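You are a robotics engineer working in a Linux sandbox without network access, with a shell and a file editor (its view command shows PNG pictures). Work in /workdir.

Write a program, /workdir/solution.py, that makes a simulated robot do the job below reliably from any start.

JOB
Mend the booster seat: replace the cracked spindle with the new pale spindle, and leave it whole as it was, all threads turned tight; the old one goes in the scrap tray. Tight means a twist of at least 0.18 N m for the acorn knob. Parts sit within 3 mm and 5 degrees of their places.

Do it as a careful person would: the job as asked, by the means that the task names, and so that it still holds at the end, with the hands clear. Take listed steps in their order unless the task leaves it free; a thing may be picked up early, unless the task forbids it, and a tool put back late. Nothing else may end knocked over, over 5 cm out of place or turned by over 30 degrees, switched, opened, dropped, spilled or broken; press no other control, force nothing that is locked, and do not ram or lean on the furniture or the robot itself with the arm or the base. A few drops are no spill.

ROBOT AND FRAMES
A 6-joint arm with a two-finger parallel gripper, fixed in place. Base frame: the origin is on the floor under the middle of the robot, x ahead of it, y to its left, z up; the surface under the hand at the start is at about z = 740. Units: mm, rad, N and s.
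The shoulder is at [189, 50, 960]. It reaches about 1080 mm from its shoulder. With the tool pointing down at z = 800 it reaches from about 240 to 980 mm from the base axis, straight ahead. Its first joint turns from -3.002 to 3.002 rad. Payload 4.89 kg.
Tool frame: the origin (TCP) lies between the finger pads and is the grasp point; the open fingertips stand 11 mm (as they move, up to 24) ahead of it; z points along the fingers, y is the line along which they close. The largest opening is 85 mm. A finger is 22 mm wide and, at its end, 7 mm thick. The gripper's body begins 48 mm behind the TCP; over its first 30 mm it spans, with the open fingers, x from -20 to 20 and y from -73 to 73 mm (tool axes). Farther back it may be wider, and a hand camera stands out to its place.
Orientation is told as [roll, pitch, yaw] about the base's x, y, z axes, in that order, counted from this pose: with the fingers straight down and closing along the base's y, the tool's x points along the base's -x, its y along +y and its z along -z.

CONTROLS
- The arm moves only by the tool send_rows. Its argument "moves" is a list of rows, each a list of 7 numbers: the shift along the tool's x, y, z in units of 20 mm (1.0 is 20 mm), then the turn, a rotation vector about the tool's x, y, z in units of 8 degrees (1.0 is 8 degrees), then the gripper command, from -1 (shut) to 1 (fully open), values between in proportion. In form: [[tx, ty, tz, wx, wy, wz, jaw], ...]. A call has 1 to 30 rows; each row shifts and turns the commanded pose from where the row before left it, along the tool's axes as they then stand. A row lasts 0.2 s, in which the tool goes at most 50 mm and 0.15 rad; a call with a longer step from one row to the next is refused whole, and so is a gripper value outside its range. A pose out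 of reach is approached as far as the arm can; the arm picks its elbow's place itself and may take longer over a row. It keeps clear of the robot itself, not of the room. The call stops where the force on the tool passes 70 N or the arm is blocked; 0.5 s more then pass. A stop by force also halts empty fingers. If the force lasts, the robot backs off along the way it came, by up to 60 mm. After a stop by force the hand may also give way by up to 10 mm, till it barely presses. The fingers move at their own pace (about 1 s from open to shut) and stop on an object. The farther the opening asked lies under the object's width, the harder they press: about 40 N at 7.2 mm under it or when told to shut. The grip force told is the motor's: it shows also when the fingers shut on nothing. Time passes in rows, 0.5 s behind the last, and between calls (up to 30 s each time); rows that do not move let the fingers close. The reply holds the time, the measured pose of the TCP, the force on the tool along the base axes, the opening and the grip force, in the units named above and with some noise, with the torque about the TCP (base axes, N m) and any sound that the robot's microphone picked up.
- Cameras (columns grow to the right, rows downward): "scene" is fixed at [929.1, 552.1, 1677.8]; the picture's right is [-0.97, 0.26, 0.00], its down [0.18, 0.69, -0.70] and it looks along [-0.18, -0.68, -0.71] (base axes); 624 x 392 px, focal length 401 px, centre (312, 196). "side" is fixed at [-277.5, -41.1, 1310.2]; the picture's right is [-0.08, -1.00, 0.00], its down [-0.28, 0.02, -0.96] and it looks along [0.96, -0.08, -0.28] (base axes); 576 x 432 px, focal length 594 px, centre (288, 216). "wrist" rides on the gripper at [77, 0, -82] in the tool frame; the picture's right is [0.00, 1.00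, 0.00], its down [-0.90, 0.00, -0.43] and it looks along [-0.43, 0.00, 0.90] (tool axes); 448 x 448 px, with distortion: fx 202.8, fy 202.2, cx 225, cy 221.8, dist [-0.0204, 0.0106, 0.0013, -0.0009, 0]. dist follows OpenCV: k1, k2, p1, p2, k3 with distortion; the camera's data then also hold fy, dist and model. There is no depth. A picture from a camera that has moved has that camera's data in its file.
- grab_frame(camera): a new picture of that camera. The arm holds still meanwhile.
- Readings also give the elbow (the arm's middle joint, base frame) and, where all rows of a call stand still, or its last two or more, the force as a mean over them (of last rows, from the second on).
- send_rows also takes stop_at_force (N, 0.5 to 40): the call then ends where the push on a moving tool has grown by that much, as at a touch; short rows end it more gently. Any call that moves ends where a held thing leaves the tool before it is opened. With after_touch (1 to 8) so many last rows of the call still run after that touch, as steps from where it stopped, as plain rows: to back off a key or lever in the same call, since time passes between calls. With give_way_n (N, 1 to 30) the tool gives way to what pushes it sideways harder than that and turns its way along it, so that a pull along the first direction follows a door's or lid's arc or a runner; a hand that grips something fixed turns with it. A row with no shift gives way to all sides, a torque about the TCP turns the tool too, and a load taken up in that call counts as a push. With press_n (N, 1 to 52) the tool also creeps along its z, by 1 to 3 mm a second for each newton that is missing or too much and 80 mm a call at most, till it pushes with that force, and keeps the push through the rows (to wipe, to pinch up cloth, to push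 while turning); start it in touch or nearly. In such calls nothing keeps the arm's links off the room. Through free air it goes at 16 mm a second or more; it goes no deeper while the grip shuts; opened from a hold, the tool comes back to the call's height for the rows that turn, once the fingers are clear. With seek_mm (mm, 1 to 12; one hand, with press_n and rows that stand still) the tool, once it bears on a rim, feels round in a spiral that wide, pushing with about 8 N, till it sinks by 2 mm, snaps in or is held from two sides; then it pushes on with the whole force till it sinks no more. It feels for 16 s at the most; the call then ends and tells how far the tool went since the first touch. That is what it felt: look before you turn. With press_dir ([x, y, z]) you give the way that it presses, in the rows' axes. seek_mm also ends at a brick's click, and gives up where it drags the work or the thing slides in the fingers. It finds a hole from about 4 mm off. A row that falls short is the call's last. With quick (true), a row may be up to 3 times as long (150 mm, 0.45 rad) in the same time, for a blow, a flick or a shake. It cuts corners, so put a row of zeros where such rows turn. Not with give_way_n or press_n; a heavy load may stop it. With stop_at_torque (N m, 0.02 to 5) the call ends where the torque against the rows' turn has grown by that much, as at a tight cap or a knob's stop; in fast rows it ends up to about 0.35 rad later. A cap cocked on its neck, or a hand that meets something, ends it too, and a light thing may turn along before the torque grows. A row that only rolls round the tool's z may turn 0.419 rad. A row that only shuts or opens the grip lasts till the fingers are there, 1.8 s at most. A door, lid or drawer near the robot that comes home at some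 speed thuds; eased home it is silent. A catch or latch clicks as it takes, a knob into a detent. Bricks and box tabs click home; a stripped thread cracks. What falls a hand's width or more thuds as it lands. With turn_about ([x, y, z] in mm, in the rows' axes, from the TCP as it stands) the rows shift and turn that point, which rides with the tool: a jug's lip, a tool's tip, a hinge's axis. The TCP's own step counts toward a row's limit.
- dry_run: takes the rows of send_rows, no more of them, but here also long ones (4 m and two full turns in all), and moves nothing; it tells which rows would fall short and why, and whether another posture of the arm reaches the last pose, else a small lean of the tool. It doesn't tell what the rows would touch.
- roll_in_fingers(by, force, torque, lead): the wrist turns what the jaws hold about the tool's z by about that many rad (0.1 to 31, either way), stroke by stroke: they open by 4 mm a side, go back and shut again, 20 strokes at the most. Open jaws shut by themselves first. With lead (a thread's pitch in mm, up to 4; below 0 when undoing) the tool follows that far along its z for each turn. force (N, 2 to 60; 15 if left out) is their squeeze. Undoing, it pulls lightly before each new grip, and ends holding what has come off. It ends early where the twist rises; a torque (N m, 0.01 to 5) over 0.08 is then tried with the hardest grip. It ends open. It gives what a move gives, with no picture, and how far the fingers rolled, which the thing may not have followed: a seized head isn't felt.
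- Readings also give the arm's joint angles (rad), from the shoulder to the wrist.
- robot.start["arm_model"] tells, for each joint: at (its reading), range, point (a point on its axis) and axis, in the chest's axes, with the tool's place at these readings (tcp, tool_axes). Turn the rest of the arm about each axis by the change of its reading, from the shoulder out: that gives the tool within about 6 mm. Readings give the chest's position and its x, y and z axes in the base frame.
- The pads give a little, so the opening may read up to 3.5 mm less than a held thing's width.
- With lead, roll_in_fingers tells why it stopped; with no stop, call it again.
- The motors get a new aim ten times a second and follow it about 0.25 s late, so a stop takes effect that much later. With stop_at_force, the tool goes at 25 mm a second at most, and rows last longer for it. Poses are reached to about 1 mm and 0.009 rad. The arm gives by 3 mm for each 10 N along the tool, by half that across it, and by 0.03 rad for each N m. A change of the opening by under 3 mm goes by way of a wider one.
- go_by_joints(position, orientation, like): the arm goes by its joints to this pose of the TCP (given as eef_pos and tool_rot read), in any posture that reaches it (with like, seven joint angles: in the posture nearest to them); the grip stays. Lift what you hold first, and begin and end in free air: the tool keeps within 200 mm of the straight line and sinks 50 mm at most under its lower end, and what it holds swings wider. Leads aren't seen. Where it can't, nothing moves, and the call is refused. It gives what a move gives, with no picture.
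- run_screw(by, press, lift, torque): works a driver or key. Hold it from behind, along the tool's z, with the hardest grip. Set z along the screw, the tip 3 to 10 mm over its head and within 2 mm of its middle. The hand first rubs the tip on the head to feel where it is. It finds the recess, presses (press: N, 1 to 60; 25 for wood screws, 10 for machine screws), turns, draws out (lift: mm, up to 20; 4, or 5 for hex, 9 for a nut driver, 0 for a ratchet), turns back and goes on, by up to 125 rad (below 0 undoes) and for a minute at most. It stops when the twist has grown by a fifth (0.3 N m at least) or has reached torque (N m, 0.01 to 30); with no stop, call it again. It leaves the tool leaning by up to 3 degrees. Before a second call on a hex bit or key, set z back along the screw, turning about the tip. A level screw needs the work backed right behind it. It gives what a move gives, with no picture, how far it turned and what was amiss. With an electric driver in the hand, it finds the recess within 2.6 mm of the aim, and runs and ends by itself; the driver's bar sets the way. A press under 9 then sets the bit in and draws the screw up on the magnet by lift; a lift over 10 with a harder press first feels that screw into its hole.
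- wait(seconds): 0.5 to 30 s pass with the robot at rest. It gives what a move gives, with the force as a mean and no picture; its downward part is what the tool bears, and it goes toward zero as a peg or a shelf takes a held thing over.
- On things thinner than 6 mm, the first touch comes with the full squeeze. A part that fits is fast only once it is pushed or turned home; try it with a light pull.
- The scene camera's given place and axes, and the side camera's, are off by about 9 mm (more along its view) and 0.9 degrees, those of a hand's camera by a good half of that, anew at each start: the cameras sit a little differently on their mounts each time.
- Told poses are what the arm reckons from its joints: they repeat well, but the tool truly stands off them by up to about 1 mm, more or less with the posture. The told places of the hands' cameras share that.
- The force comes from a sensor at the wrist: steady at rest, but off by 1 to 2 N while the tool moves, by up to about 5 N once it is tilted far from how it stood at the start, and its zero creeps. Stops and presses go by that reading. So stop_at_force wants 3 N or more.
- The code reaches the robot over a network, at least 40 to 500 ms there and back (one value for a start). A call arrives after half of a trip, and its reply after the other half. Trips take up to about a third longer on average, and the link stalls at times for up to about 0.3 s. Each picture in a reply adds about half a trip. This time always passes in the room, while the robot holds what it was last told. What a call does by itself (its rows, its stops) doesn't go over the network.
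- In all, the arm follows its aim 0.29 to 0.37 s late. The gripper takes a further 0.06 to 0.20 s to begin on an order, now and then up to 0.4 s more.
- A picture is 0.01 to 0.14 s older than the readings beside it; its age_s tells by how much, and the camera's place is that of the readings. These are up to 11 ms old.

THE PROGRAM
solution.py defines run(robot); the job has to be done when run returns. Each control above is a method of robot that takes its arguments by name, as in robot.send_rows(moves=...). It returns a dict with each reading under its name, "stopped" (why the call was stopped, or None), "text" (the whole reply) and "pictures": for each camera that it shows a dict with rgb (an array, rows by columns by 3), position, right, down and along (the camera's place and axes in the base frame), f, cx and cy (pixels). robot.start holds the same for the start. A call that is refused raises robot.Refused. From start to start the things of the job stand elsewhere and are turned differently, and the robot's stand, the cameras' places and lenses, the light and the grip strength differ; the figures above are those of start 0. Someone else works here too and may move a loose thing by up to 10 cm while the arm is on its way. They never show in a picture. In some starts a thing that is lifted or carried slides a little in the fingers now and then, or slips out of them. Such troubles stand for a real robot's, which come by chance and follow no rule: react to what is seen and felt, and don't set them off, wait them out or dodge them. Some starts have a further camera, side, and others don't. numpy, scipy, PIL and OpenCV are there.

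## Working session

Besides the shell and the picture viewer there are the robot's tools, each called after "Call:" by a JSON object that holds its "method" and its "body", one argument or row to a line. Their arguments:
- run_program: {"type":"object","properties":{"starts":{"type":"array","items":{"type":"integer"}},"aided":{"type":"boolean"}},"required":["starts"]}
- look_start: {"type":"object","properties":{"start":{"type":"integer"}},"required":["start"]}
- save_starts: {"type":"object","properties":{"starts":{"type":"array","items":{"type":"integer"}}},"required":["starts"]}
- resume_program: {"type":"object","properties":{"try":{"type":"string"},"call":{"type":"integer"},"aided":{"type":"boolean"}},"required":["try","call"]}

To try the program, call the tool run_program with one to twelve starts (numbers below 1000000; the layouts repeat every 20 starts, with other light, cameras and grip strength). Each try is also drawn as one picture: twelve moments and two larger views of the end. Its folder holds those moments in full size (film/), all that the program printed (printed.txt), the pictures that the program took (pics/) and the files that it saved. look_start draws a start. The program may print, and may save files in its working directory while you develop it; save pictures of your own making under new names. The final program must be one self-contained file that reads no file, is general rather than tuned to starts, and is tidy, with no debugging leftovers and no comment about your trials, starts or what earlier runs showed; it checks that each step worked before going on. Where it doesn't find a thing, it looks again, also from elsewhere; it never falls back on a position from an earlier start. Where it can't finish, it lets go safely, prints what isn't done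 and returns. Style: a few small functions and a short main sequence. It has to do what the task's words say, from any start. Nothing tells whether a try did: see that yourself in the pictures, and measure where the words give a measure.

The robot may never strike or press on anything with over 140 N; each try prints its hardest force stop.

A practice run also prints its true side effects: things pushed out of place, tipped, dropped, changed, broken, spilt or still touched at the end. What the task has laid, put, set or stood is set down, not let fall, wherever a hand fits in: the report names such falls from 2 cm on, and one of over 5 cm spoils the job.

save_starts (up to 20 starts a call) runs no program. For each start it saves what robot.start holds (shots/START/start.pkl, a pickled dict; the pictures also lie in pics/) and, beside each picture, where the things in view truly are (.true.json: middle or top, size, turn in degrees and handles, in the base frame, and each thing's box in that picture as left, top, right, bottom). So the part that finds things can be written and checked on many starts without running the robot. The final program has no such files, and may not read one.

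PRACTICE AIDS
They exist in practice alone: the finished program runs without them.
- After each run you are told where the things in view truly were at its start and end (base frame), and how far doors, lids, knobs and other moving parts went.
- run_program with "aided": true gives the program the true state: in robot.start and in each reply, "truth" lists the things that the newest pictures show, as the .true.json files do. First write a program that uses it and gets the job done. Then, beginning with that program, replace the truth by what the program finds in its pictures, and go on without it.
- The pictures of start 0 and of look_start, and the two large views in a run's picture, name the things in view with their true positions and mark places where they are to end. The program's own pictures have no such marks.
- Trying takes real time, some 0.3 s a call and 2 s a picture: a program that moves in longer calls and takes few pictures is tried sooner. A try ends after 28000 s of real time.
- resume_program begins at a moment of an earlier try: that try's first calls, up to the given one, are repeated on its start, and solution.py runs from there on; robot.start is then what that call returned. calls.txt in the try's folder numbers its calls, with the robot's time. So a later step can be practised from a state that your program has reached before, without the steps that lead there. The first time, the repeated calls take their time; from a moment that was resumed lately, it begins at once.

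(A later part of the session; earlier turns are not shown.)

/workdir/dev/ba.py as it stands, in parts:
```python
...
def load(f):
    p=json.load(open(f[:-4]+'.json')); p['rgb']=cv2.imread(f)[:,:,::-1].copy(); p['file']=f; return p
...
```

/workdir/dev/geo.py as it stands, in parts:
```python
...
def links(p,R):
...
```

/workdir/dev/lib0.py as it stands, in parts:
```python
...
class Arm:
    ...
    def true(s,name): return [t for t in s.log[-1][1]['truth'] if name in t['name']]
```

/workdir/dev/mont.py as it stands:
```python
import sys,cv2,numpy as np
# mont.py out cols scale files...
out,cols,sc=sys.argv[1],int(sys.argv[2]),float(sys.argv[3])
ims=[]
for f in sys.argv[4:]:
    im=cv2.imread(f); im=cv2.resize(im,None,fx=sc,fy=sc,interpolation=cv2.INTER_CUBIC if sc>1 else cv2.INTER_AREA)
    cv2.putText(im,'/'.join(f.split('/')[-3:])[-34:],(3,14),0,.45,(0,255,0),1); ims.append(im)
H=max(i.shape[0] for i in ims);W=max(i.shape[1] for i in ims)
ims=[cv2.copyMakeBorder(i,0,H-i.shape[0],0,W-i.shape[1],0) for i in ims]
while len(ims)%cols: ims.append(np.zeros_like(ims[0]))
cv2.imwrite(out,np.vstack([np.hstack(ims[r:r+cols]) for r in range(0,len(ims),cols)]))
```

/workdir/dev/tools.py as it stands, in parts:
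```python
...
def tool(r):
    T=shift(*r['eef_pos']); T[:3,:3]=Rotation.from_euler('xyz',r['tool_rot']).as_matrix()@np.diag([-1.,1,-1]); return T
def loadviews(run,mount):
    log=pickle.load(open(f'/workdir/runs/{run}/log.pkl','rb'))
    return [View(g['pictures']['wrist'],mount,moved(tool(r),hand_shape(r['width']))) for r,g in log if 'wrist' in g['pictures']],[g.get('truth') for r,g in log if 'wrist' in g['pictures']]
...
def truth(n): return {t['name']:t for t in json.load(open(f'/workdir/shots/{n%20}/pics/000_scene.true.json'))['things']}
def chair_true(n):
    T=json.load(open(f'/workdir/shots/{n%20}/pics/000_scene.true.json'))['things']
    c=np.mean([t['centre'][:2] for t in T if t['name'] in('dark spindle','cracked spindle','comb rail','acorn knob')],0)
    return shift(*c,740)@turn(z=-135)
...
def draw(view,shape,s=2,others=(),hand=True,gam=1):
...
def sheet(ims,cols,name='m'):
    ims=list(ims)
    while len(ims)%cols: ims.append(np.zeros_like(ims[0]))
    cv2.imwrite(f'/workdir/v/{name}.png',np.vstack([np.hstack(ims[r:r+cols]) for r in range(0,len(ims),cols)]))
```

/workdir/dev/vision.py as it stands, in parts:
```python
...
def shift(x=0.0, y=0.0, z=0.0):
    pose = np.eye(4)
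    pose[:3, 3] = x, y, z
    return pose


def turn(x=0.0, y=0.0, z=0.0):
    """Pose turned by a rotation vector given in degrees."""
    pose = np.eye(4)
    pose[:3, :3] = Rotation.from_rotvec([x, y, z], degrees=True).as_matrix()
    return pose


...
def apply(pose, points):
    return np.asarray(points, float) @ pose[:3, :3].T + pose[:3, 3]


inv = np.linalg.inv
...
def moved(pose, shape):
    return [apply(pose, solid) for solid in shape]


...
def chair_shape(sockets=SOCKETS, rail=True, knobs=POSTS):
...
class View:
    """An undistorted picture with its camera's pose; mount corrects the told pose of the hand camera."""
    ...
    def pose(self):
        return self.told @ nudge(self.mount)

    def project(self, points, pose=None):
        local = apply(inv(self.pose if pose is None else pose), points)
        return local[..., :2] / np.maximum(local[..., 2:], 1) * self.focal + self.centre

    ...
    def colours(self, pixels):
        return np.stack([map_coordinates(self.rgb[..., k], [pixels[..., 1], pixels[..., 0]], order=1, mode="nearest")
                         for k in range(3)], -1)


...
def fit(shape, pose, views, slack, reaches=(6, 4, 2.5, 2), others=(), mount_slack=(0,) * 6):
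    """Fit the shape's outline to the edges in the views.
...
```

Call:
{"method": "resume_program", "body": {
  "try": "014_start0",
  "call": 196,
  "aided": true
}}

```text
start 0: the program ran to its end; ended at 425 s after 35 calls; force stops 0; side effects: none; picture: runs/018_start0/film.png
truly, at the start (base frame, mm): dark spindle middle [729.0, -145.0, 875.0], turned -135.0 degrees; pale spindle middle [541.0, -445.0, 825.0], turned -127.0 degrees; dark spindle middle [670.0, -204.0, 875.0], turned -135.0 degrees; dark spindle middle [640.0, -234.0, 875.0], turned -135.0 degrees; comb rail middle [684.0, -190.0, 964.0], turned -135.0 degrees; acorn knob middle [759.0, -115.0, 986.0], turned -135.0 degrees; acorn knob middle [610.0, -264.0, 986.0], turned -135.0 degrees; cracked spindle middle [699.0, -175.0, 875.0], turned -135.0 degrees; scrap top [891.0, 42.0, 744.0], turned -133.0 degrees
truly, at the end (base frame, mm): dark spindle middle [729.0, -145.0, 875.0], turned -135.0 degrees; pale spindle middle [541.0, -445.0, 825.0], turned -127.0 degrees; dark spindle middle [670.0, -204.0, 875.0], turned -135.0 degrees; dark spindle middle [640.0, -234.0, 875.0], turned -135.0 degrees; comb rail middle [685.0, -189.0, 964.0], turned -135.0 degrees; acorn knob middle [344.0, -331.0, 757.0], turned -3.0 degrees; acorn knob middle [610.0, -264.0, 986.0], turned 142.0 degrees; cracked spindle middle [699.0, -175.0, 875.0], turned -135.0 degrees; scrap top [891.0, 42.0, 744.0], turned -133.0 degrees; booster seat middle [629.0, -134.0, 860.0], turned -135.0 degrees; spindle stand middle [541.0, -445.0, 752.0], turned -127.0 degrees
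torque': 0.1} | [ 105.1   -0.1 1000.3] e [ 0.1 -0.   0.3] [ 0.1 -0.1 23.8] F [-0.7  0.  -0.1] [-0.04, 0.06, -0.09] w 27.6 40.1 j7 0.1 stopped in row 8: the torque grew by the amount asked; the commanded p 
7 look wrist [('acorn knob', [340.7, 140.7, 757.0], -3.0, 0), ('acorn knob', [105.2, -0.0, 986.0], 176.0, 0)]
9 raw {'stop_at_torque': 0.14} | [ 105.1   -0.1 1000.4] e [0.  0.  0.1] [ 0.   0.  22.1] F [-0.2  0.1 -0.7] [0.11, -0.14, -0.08] w 27.6 39.3 j7 0.2 stopped in row 9: the torque grew by the amount asked; the commanded p 
11 look wrist [('acorn knob', [340.7, 140.7, 757.0], -3.0, 0), ('acorn knob', [105.2, -0.0, 986.0], 168.0, 0)]
13 raw {'stop_at_torque': 0.18} | [ 105.1   -0.1 1000.4] e [0. 0. 0.] [ 0.1  0.1 25.3] F [-0.5  0.5  0.1] [0.08, -0.13, -0.12] w 27.6 39.7 j7 0.3 stopped in row 7: the torque grew by the amount asked; the commanded p 
15 look wrist [('acorn knob', [340.7, 140.7, 757.0], -3.0, 0), ('acorn knob', [105.2, -0.0, 986.0], 163.0, 0)]
17 raw {'stop_at_torque': 0.25} | [ 105.2   -0.1 1000.5] e [ 0.  -0.1  0.1] [ 0.1 -0.  26. ] F [-0.6 -0.1  0.1] [-0.04, 0.09, -0.19] w 27.6 39.7 j7 0.4 stopped in row 6: the torque grew by the amount asked; the commanded p 
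19 look wrist [('acorn knob', [340.7, 140.7, 757.0], -3.0, 0), ('acorn knob', [105.2, -0.0, 986.0], 159.0, 0)]
21 raw {'stop_at_torque': 0.3} | [ 105.2   -0.1 1000.6] e [0.  0.  0.1] [ 0.1 -0.  24.2] F [-0.5  0.2 -0.3] [-0.03, 0.02, -0.18] w 27.6 39.9 j7 0.5 stopped in row 8: the torque grew by the amount asked; the commanded p 
23 look wrist [('acorn knob', [340.7, 140.7, 757.0], -3.0, 0), ('acorn knob', [105.2, -0.0, 986.0], 153.0, 0)]
25 raw {'stop_at_torque': 0.36} | [ 105.1    0.1 1000.4] e [-0.1  0.3 -0.2] [ 0.2 -0.1  0.5] F [-0.3 -1.4 -0.4] [0.01, 0.15, 0.12] w 27.6 39.5 j7 1.0  
27 look wrist [('acorn knob', [340.7, 140.7, 757.0], -3.0, 0), ('acorn knob', [105.2, -0.0, 986.0], 150.0, 0)]
29 raw {'stop_at_torque': 0.45} | [ 104.9    0.2 1000.5] e [ 0.   0.5 -0.1] [-0.1 -0.1 17.1] F [-0.4 -1.3 -0.1] [-0.02, 0.02, -0.08] w 26.8 39.8 j7 1.2 stopped in row 15: the torque grew by the amount asked; the commanded  
31 look wrist [('acorn knob', [340.7, 140.7, 757.0], -3.0, 0), ('acorn knob', [105.2, -0.0, 986.0], 147.0, 0)]
33 raw {'stop_at_torque': 0.6} | [ 104.5    0.1 1000.4] e [ 0.3  0.2 -0.1] [0.1 0.  0.2] F [-0.4 -0.6 -0.4] [-0.03, 0.01, 0.09] w 27.6 39.6 j7 1.7  
35 look wrist [('acorn knob', [340.7, 140.7, 757.0], -3.0, 0), ('acorn knob', [105.2, -0.0, 986.0], 142.0, 0)]
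```

```bash
cd /workdir/dev; cat > t2.py <<'EOF'
from tools import *
ims=[]
for n in range(10):
    m=np.zeros(6); vs,tr=loadviews(f'012_start{n}',m); T=chair_true(n); ms=(5,5,8,.7,.7,.7)
    T,q=fit(chair_shape(),T,vs[:1],(20,20,0,0,0,5),(10,6,3),mount_slack=ms)
    T,q=fit(chair_shape(),T,vs[:5],(20,20,2,0,0,5),(10,6,4,2.5,2),mount_slack=ms)
    th=truth(n); sp=np.array(th['pale spindle']['centre']); ty=np.array(th['scrap']['top'])
    def col(v,p):
        c=np.median(v.colours(v.project(np.array(p))),0); l=np.log(c+1); return '%3d %5.2f %5.2f'%(c[1],l[0]-l[1],l[1]-l[2])
    a=np.arange(12)*np.pi/6; ring=np.c_[np.cos(a),np.sin(a),0*a]
    v=vs[0]
    print(n,'seat',col(v,apply(T,[0,-90,74]+ring*50)),'| table',col(v,[*sp[:2],740]+ring*70),'| stand',col(v,[*sp[:2],764]+ring*24),'| spindle',col(v,[[*sp[:2],z] for z in range(780,880,10)]),'| tray',col(v,ty+ring*30),'| stand6',col(vs[6],[*sp[:2],764]+ring*24),col(vs[6],[*sp[:2],740]+ring*70))
    ims.append(v.rgb[:,:,::-1].astype(np.uint8))
sheet(ims,5)
EOF
python3 t2.py
```

```text
0 seat  70  0.46  0.38 | table 182  0.14  0.32 | stand 144  0.13  0.26 | spindle 122  0.30  0.62 | tray  55  0.03  0.06 | stand6 149  0.13  0.24 187  0.13  0.30
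1 seat  73  0.45  0.32 | table 229  0.08  0.23 | stand 183  0.13  0.21 | spindle 129  0.25  0.51 | tray  47  0.04  0.08 | stand6 175  0.13  0.20 223  0.06  0.20
2 seat  71  0.40  0.24 | table 166  0.16  0.28 | stand 160  0.14  0.16 | spindle 109  0.31  0.51 | tray  70  0.03 -0.01 | stand6 145  0.15  0.17 172  0.14  0.25
3 seat  83  0.45  0.29 | table 230  0.10  0.28 | stand 181  0.19  0.24 | spindle 139  0.32  0.55 | tray 109  0.04  0.04 | stand6 184  0.20  0.25 227  0.11  0.30
4 seat  74  0.38  0.23 | table 210  0.12  0.24 | stand 179  0.12  0.17 | spindle 140  0.25  0.47 | tray  95 -0.02 -0.02 | stand6 155  0.12  0.20 183  0.14  0.23
5 seat  80  0.40  0.26 | table 217  0.08  0.28 | stand 169  0.15  0.23 | spindle 128  0.28  0.57 | tray 108  0.01  0.04 | stand6 167  0.16  0.22 217  0.10  0.28
6 seat  64  0.46  0.31 | table 164  0.19  0.36 | stand 153  0.15  0.26 | spindle  96  0.36  0.64 | tray  49 -0.00  0.10 | stand6 115  0.21  0.26 143  0.18  0.38
7 seat  70  0.46  0.23 | table  98  0.34  0.24 | stand  49  0.54  0.58 | spindle  55  0.57  0.54 | tray  57  0.01 -0.01 | stand6 107  0.14  0.18 162  0.15  0.24
8 seat  58  0.42  0.26 | table 177  0.13  0.29 | stand 150  0.12  0.22 | spindle  82  0.27  0.58 | tray  45 -0.00  0.03 | stand6 142  0.15  0.21 171  0.13  0.29
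9 seat  77  0.46  0.30 | table 201  0.19  0.36 | stand 169  0.18  0.28 | spindle 140  0.32  0.62 | tray 116  0.03  0.07 | stand6 148  0.19  0.27 192  0.19  0.35
```

View /workdir/v/m.png

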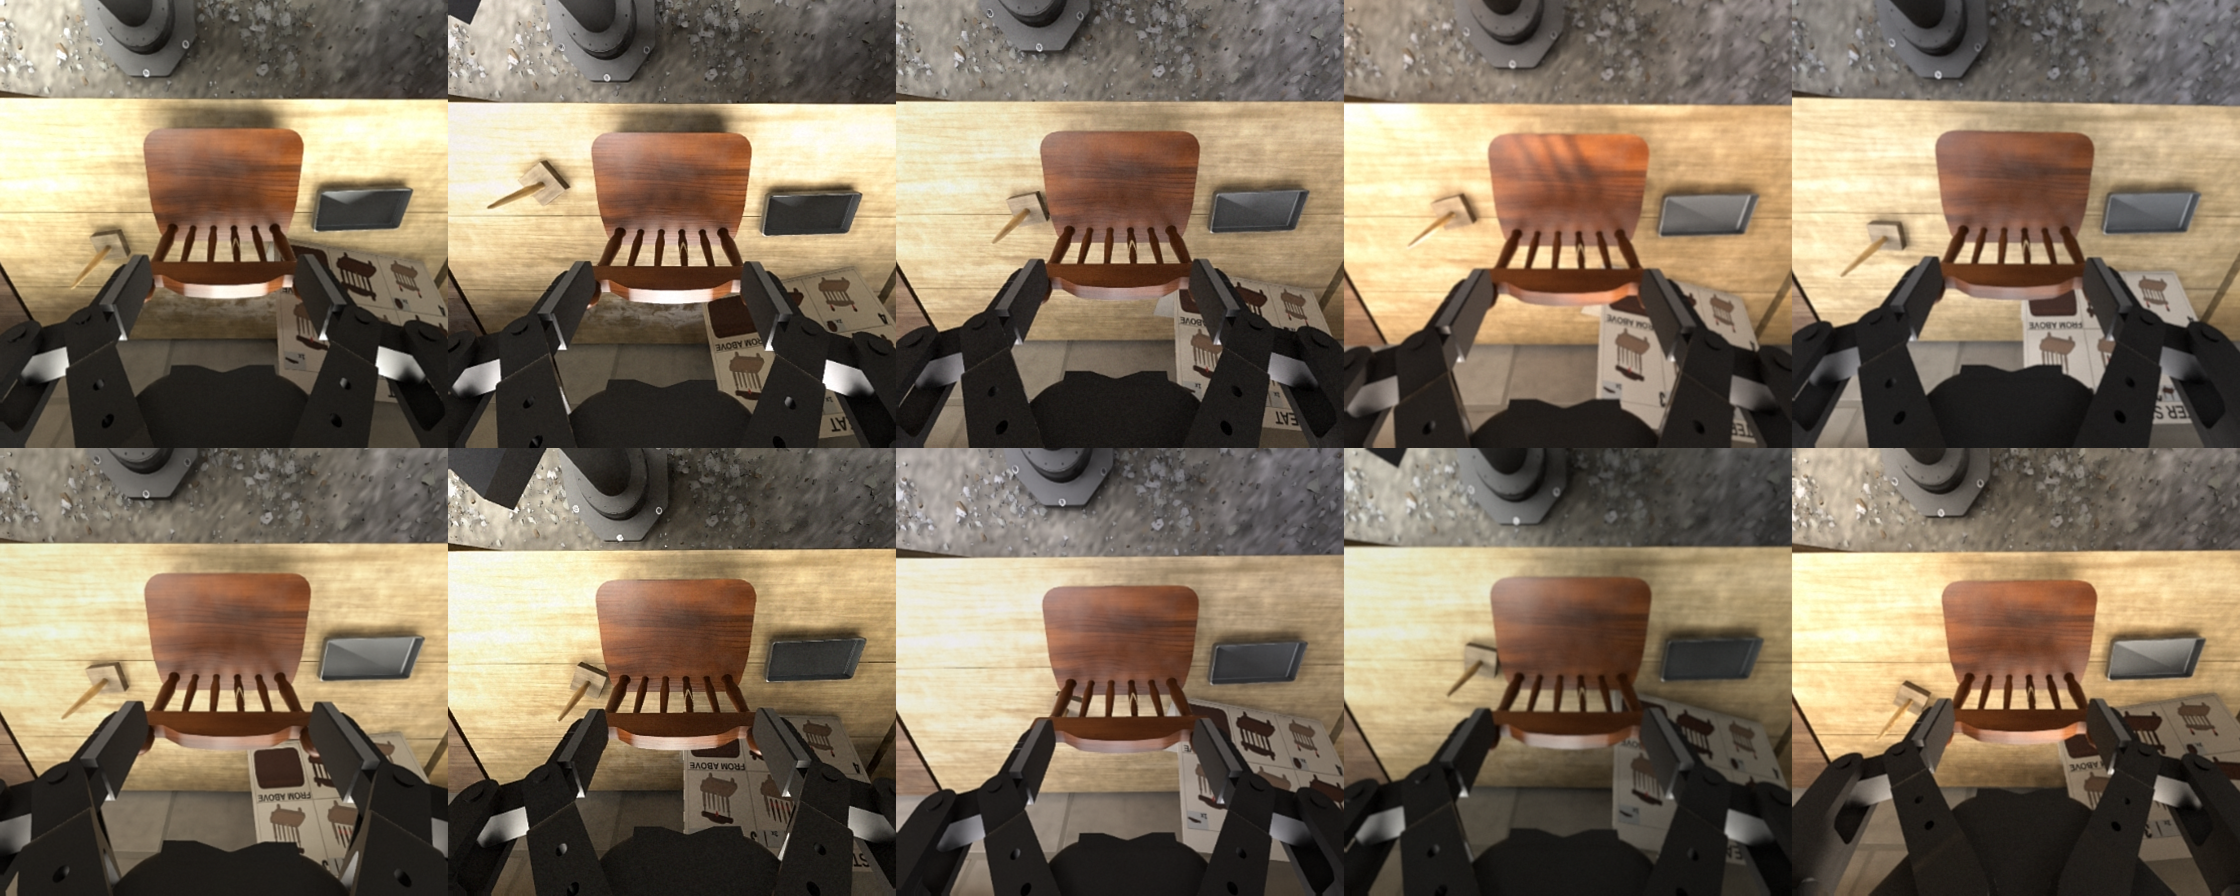

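```bash
cd /workdir/dev; cat > t3.py <<'EOF'
from tools import *
import cv2
n=3
m=np.zeros(6); vs,tr=loadviews(f'012_start{n}',m); T=chair_true(n); ms=(5,5,8,.7,.7,.7)
T,q=fit(chair_shape(),T,vs[:1],(20,20,0,0,0,5),(10,6,3),mount_slack=ms)
T,q=fit(chair_shape(),T,vs[:5],(20,20,2,0,0,5),(10,6,4,2.5,2),mount_slack=ms)
sheet([draw(vs[k],moved(T,chair_shape()),s=2.4,gam=.7) for k in (2,3)],2)
EOF
python3 t3.py; for r in 005 006 007 008 009 010 011; do ls ../runs/${r}_start0/pics/*.png | wc -l; ls ../runs/${r}_start0/log.pkl; done
```

```text
12
../runs/005_start0/log.pkl
16
../runs/006_start0/log.pkl
13
../runs/007_start0/log.pkl
7
../runs/008_start0/log.pkl
15
../runs/009_start0/log.pkl
14
../runs/010_start0/log.pkl
11
../runs/011_start0/log.pkl
```

View /workdir/v/m.png

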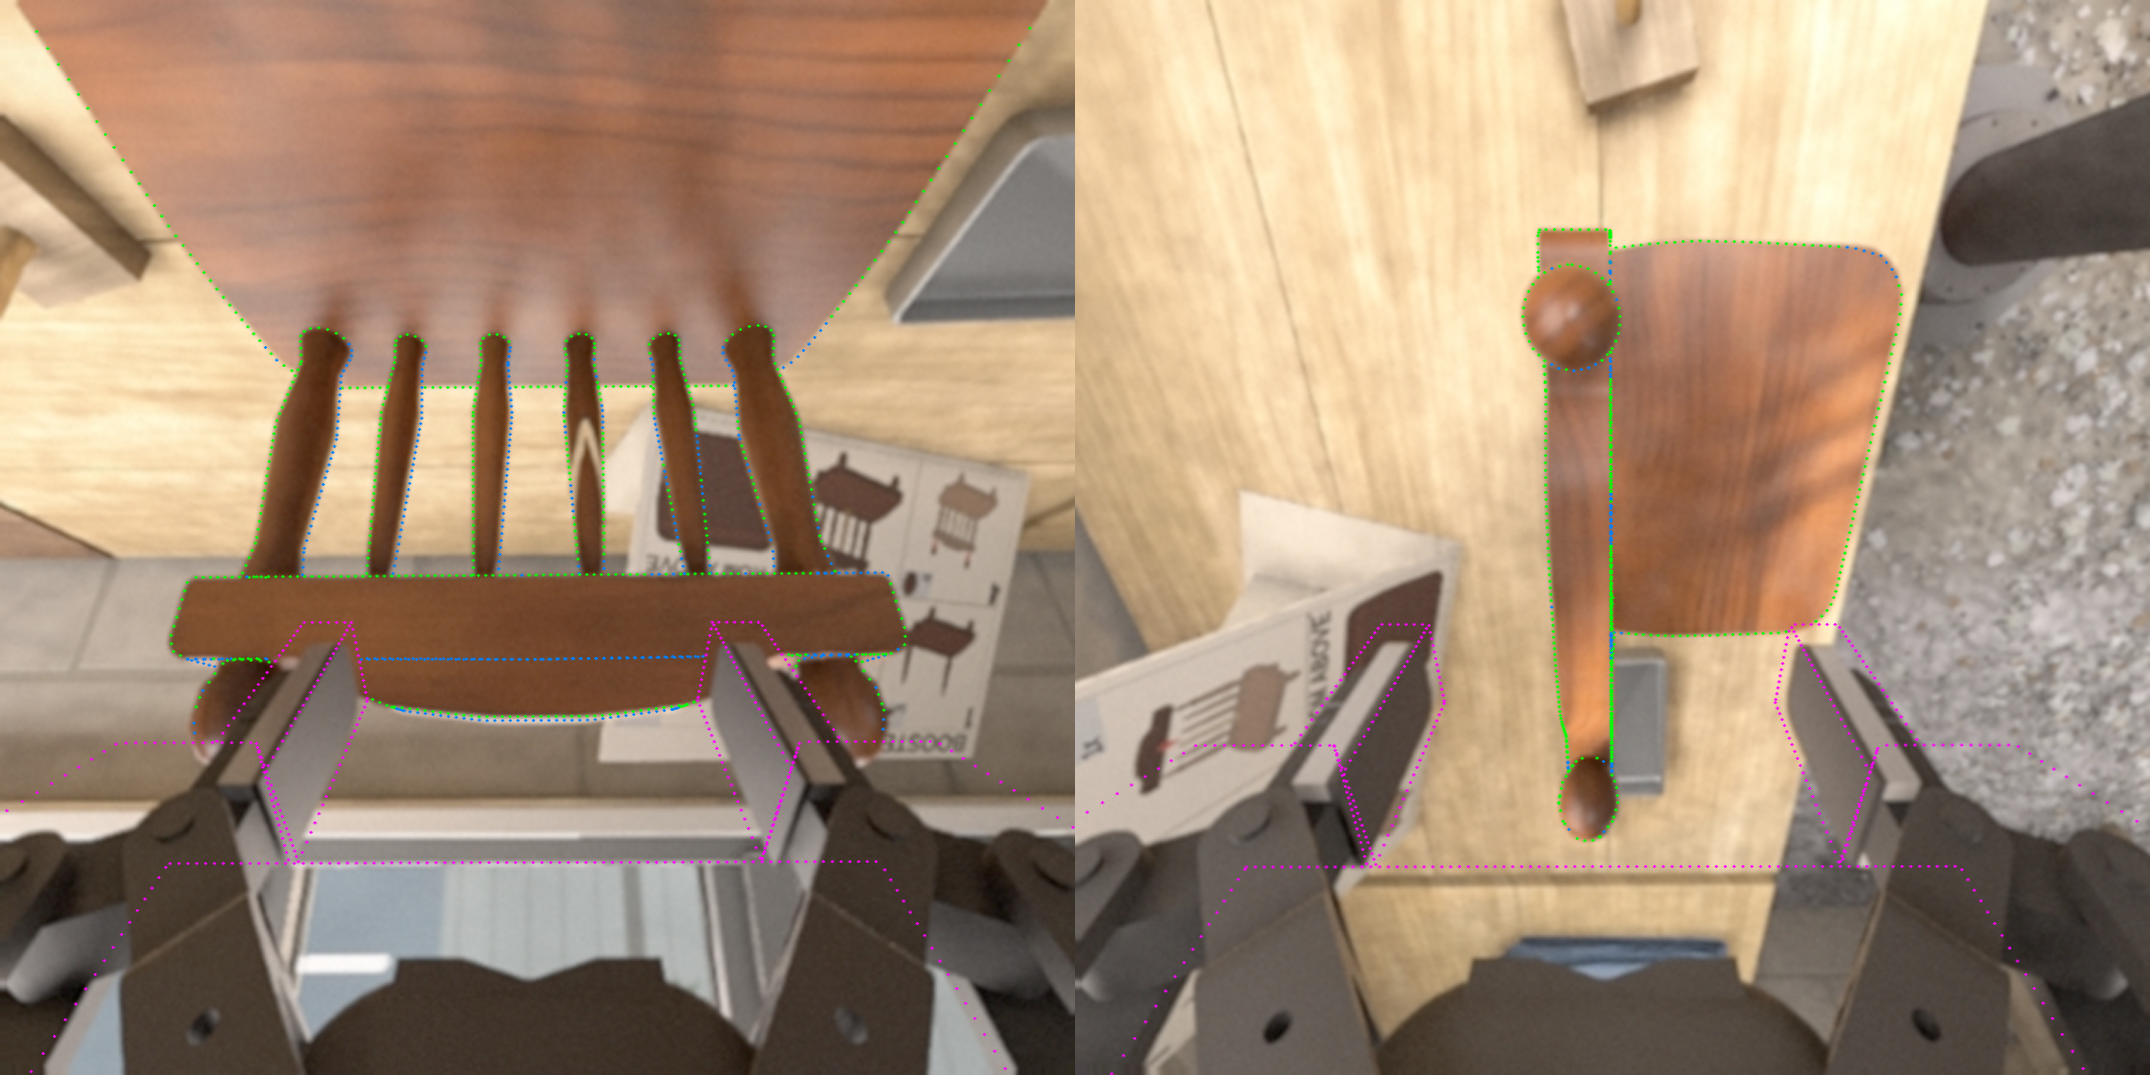

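```bash
cd /workdir; ls runs/013_start0/pics runs/010_start0/pics runs/009_start0/pics runs/006_start0/pics | grep -v json | tr '\n' ' '; python3 dev/mont.py v/m.png 5 1 $(ls runs/013_start0/pics/*wrist.png | sed -n '2,4p') $(ls runs/006_start0/pics/*wrist.png | tail -3| sed -n '1p;3p') $(ls runs/010_start0/pics/*wrist.png | tail -10)
```

```text
runs/006_start0/pics: 095_wrist.png 101_wrist.png 103_wrist.png 105_wrist.png 107_wrist.png 111_wrist.png 156_wrist.png 165_wrist.png 168_wrist.png 171_wrist.png 173_wrist.png 175_wrist.png 177_wrist.png 179_wrist.png 180_side.png 181_scene.png  runs/009_start0/pics: 200_wrist.png 202_wrist.png 204_wrist.png 206_wrist.png 208_wrist.png 211_wrist.png 214_wrist.png 216_wrist.png 218_wrist.png 220_wrist.png 226_wrist.png 228_wrist.png 231_wrist.png 233_wrist.png 235_wrist.png  runs/010_start0/pics: 193_wrist.png 202_wrist.png 205_wrist.png 206_scene.png 208_wrist.png 210_wrist.png 222_wrist.png 224_wrist.png 226_wrist.png 228_wrist.png 232_wrist.png 241_wrist.png 244_wrist.png 246_wrist.png  runs/013_start0/pics: 184_wrist.png 192_wrist.png 196_wrist.png 198_wrist.png 200_wrist.png 203_wrist.png 208_wrist.png 214_wrist.png 
```

View /workdir/v/m.png

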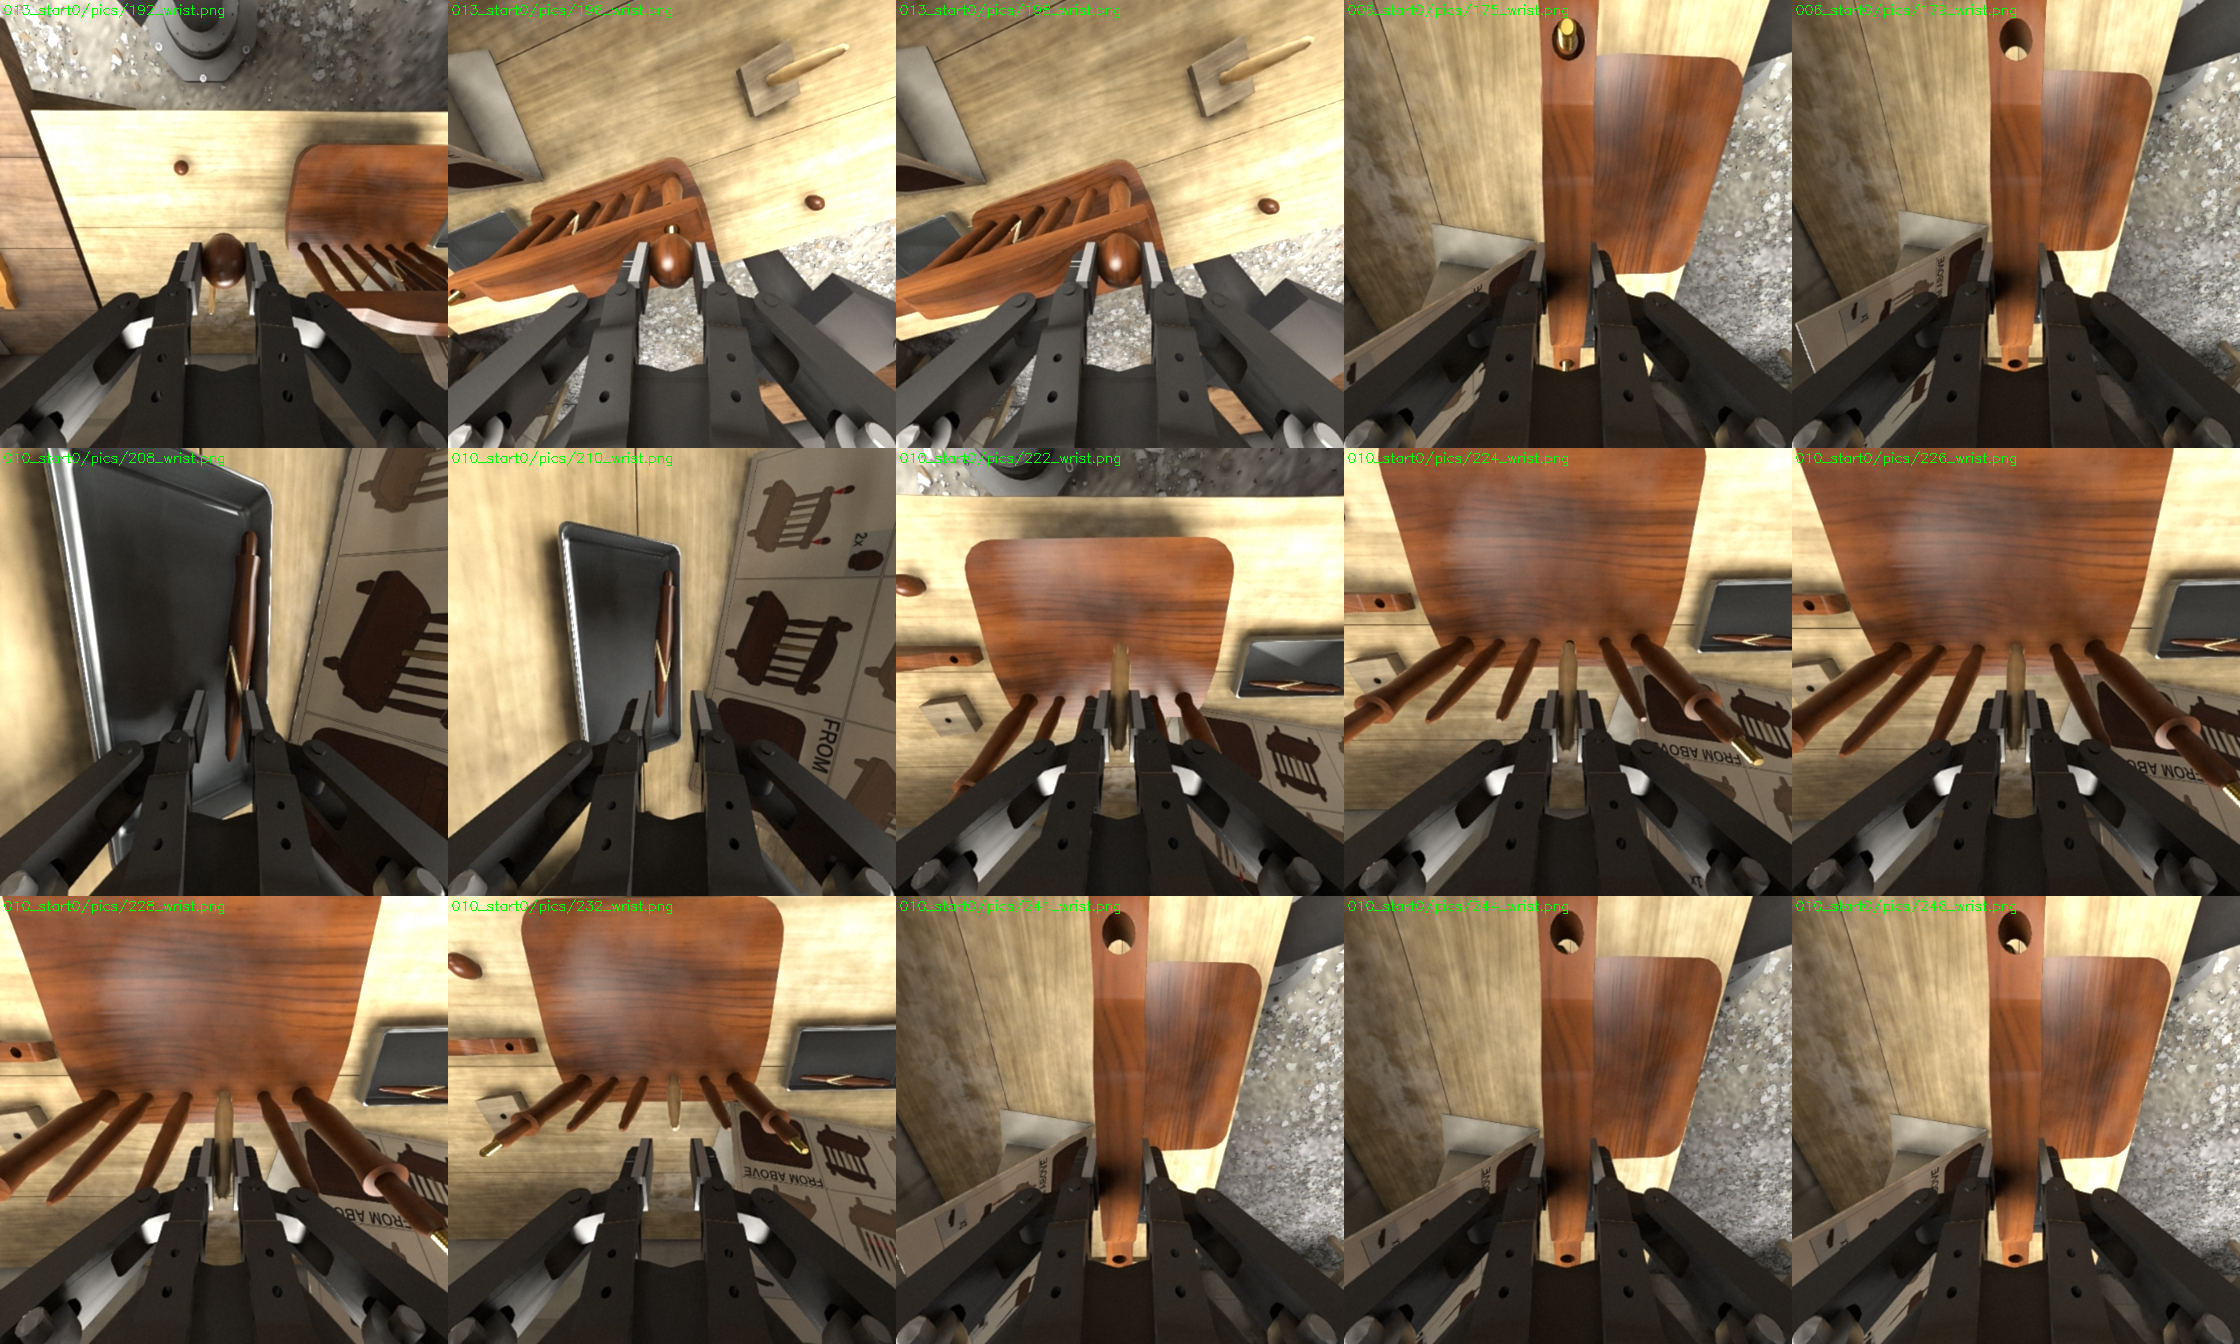

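```bash
cd /workdir/dev; cat > t4.py <<'EOF'
from tools import *
from geo import links
DOWN=np.diag([-1.,1,-1,1])
def hand(x,y,z,yaw=0,pitch=0): return shift(x,y,z)@turn(z=90+yaw)@turn(y=-pitch)@DOWN
def reach(T): return links(T[:3,3],T[:3,:3])[1]
for n in range(20):
    C=chair_true(n); th=truth(n)
    import pickle
    sp=None
    for f in glob.glob(f'/workdir/shots/{n}/pics/*.true.json'):
        for t in json.load(open(f))['things']:
            if t['name']=='pale spindle': sp=t['centre']
    s=apply(inv(C),sp) if sp else [280,0,0]
    st=pickle.load(open(f'/workdir/shots/{n}/start.pkl','rb'))
    print(n,C[:2,3].round(),np.round(s[:2]),[int(reach(C@h)) for h in (hand(-105,0,320),hand(-105,60,320),hand(0,50,320),hand(-21,0,395),hand(-21,-60,395),hand(s[0],s[1],395),hand(-310,-18,320),hand(-275,-18,320,-90,0)@turn(y=30))],np.round(apply(inv(C),st['eef_pos'])),np.round(st['tool_rot'],1),round(st['joint angles'][-1],1), st['arm_model'].get('joints',[{}])[0].get('point') if isinstance(st['arm_model'],dict) else '')
print(st['arm_model']); print(st['chest position'])
EOF
python3 t4.py
```

```text
0 [ 684. -190.] [282.  79.] [686, 730, 676, 689, 648, 683, 798, 676] [389. -59. 453.] [0. 0. 0.] -1.2 None
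1 [ 649. -225.] [273. -85.] [662, 707, 658, 670, 628, 559, 764, 649] [ 125. -153.  508.] [0. 0. 0.] -0.8 None
2 [ 755. -260.] [210. -22.] [761, 808, 758, 763, 718, 687, 862, 751] [ 121. -302.  493.] [0. 0. 0.] -0.6 None
3 [ 649. -296.] [259. -21.] [678, 726, 685, 692, 647, 644, 767, 663] [ -29. -284.  480.] [0. 0. 0.] -0.5 None
4 [ 684. -190.] [307.  50.] [686, 730, 676, 689, 648, 659, 798, 676] [-100. -466.  498.] [ 0. -0.  0.] 0.2 None
5 [ 755. -260.] [281.  37.] [761, 808, 758, 763, 718, 731, 862, 751] [  52. -349.  512.] [0. 0. 0.] -0.5 None
6 [ 578. -225.] [208.  36.] [602, 647, 603, 618, 578, 610, 701, 586] [-237. -291.  448.] [0. 0. 0.] 0.0 None
7 [ 685. -331.] [141. 106.] [718, 768, 728, 731, 684, 791, 802, 703] [  72. -187.  416.] [0. 0. 0.] -0.8 None
8 [ 614. -260.] [206.  -9.] [640, 686, 643, 654, 611, 613, 733, 624] [ 69. -87. 420.] [0. 0. 0.] -0.8 None
9 [ 720. -225.] [277.  93.] [723, 769, 716, 725, 682, 736, 829, 713] [ 208. -125.  490.] [0. 0. 0.] -0.9 None
10 [ 791. -295.] [222. -15.] [800, 849, 800, 802, 755, 733, 897, 790] [ 234. -219.  503.] [-0. -0.  0.] -0.9 None
11 [ 720. -366.] [232. -40.] [759, 810, 771, 771, 723, 708, 839, 744] [-140. -531.  417.] [-0. -0. -0.] -0.1 None
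12 [ 826. -260.] [229. -49.] [824, 871, 818, 821, 775, 710, 928, 817] [ 515. -220.  449.] [0. 0. 0.] -1.3 None
13 [ 720. -295.] [237. -51.] [738, 787, 741, 745, 699, 658, 831, 726] [ 389. -252.  501.] [0. 0. 0.] -1.4 None
14 [ 755. -260.] [218.  92.] [761, 808, 758, 763, 718, 781, 862, 751] [  94. -219.  427.] [ 0. -0.  0.] -0.6 None
15 [ 755. -331.] [ 244. -148.] [778, 828, 784, 785, 738, 622, 867, 766] [ 159. -315.  506.] [0. 0. 0.] -0.9 None
16 [ 755. -260.] [234.  20.] [761, 808, 758, 763, 718, 719, 862, 751] [ 339. -158.  434.] [ 0. -0. -0.] -1.1 None
17 [ 578. -296.] [282.  72.] [620, 668, 631, 641, 598, 686, 703, 601] [ 50. -87. 472.] [0. 0. 0.] -0.8 None
18 [ 755. -190.] [ 267. -153.] [748, 793, 736, 746, 704, 552, 863, 742] [ 188. -149.  438.] [0. 0. 0.] -0.7 None
19 [ 685. -331.] [231. -58.] [718, 768, 728, 731, 684, 653, 802, 703] [ 298. -220.  447.] [-0.  0.  0.] -1.3 None
{'at': [-1.27392, -0.10699, 0.0, 1.56032, 1.45456, 1.57132, -1.27339], 'range': [[-2.96706, 2.96706], [-1.65806, 1.95477], [0.0, 0.0], [0.03491, 2.86234], [-1.15192, 4.76475], [-2.96706, 2.96706], [-3.05433, 3.05433]], 'point': [[60.0, 0.0, 0.0], [192.0, 40.4, 0.0], [192.0, 40.4, 0.0], [53.4, 45.4, 422.6], [167.3, -326.9, 468.5], [288.7, -289.7, 468.5], [318.0, -385.5, 368.6]], 'axis': [[0.0, 0.0, 1.0], [0.9563, 0.2925, 0.0], [0.0, 0.0, 0.0], [0.9563, 0.2925, 0.0], [-0.9563, -0.2925, 0.0], [-0.2925, 0.9563, -0.0011], [-0.0002, -0.0012, -1.0]], 'slides': [False, False, False, False, False, False, False], 'tcp': [317.9, -385.6, 226.6], 'tool_axes': [[-1.0, 0.0006, 0.0002], [0.0006, 1.0, -0.0012], [-0.0002, -0.0012, -1.0]]}
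[0.2, 0.0, 959.9]
```

```bash
cd /workdir/dev; cat > t5.py <<'EOF'
from tools import *
ims=[]
for n,cam in [(4,'scene'),(6,'scene'),(11,'scene'),(1,'scene'),(3,'scene'),(2,'scene')]:
    st=pickle.load(open(f'/workdir/shots/{n}/start.pkl','rb'))
    v=View(st['pictures'][cam]); T=tool(st); c=v.project(apply(T,[20,0,-90])); 
    s=4; im=cv2.resize(v.rgb[:,:,::-1].astype(np.uint8),None,fx=s,fy=s,interpolation=cv2.INTER_CUBIC)
    im=(255*(im/255)**.6).astype(np.uint8)
    for p,r in [([0,0,0],3),([77,0,-90],28),([0,0,-110],42),([0,52,-62],23),([0,-52,-62],23)]:
        P=apply(T,p); q=v.project(P); d=np.linalg.norm(P-v.pose[:3,3]); cv2.circle(im,tuple(((q+.5)*s).astype(int)),int(r/d*v.focal[0]*s),(0,255,0),1)
    im=cv2.copyMakeBorder(im,400,400,400,400,0); x,y=(c*s+400).astype(int); ims.append(im[y-280:y+280,x-280:x+280])
sheet(ims,3)
EOF
python3 t5.py
```

```text
(no output)
```

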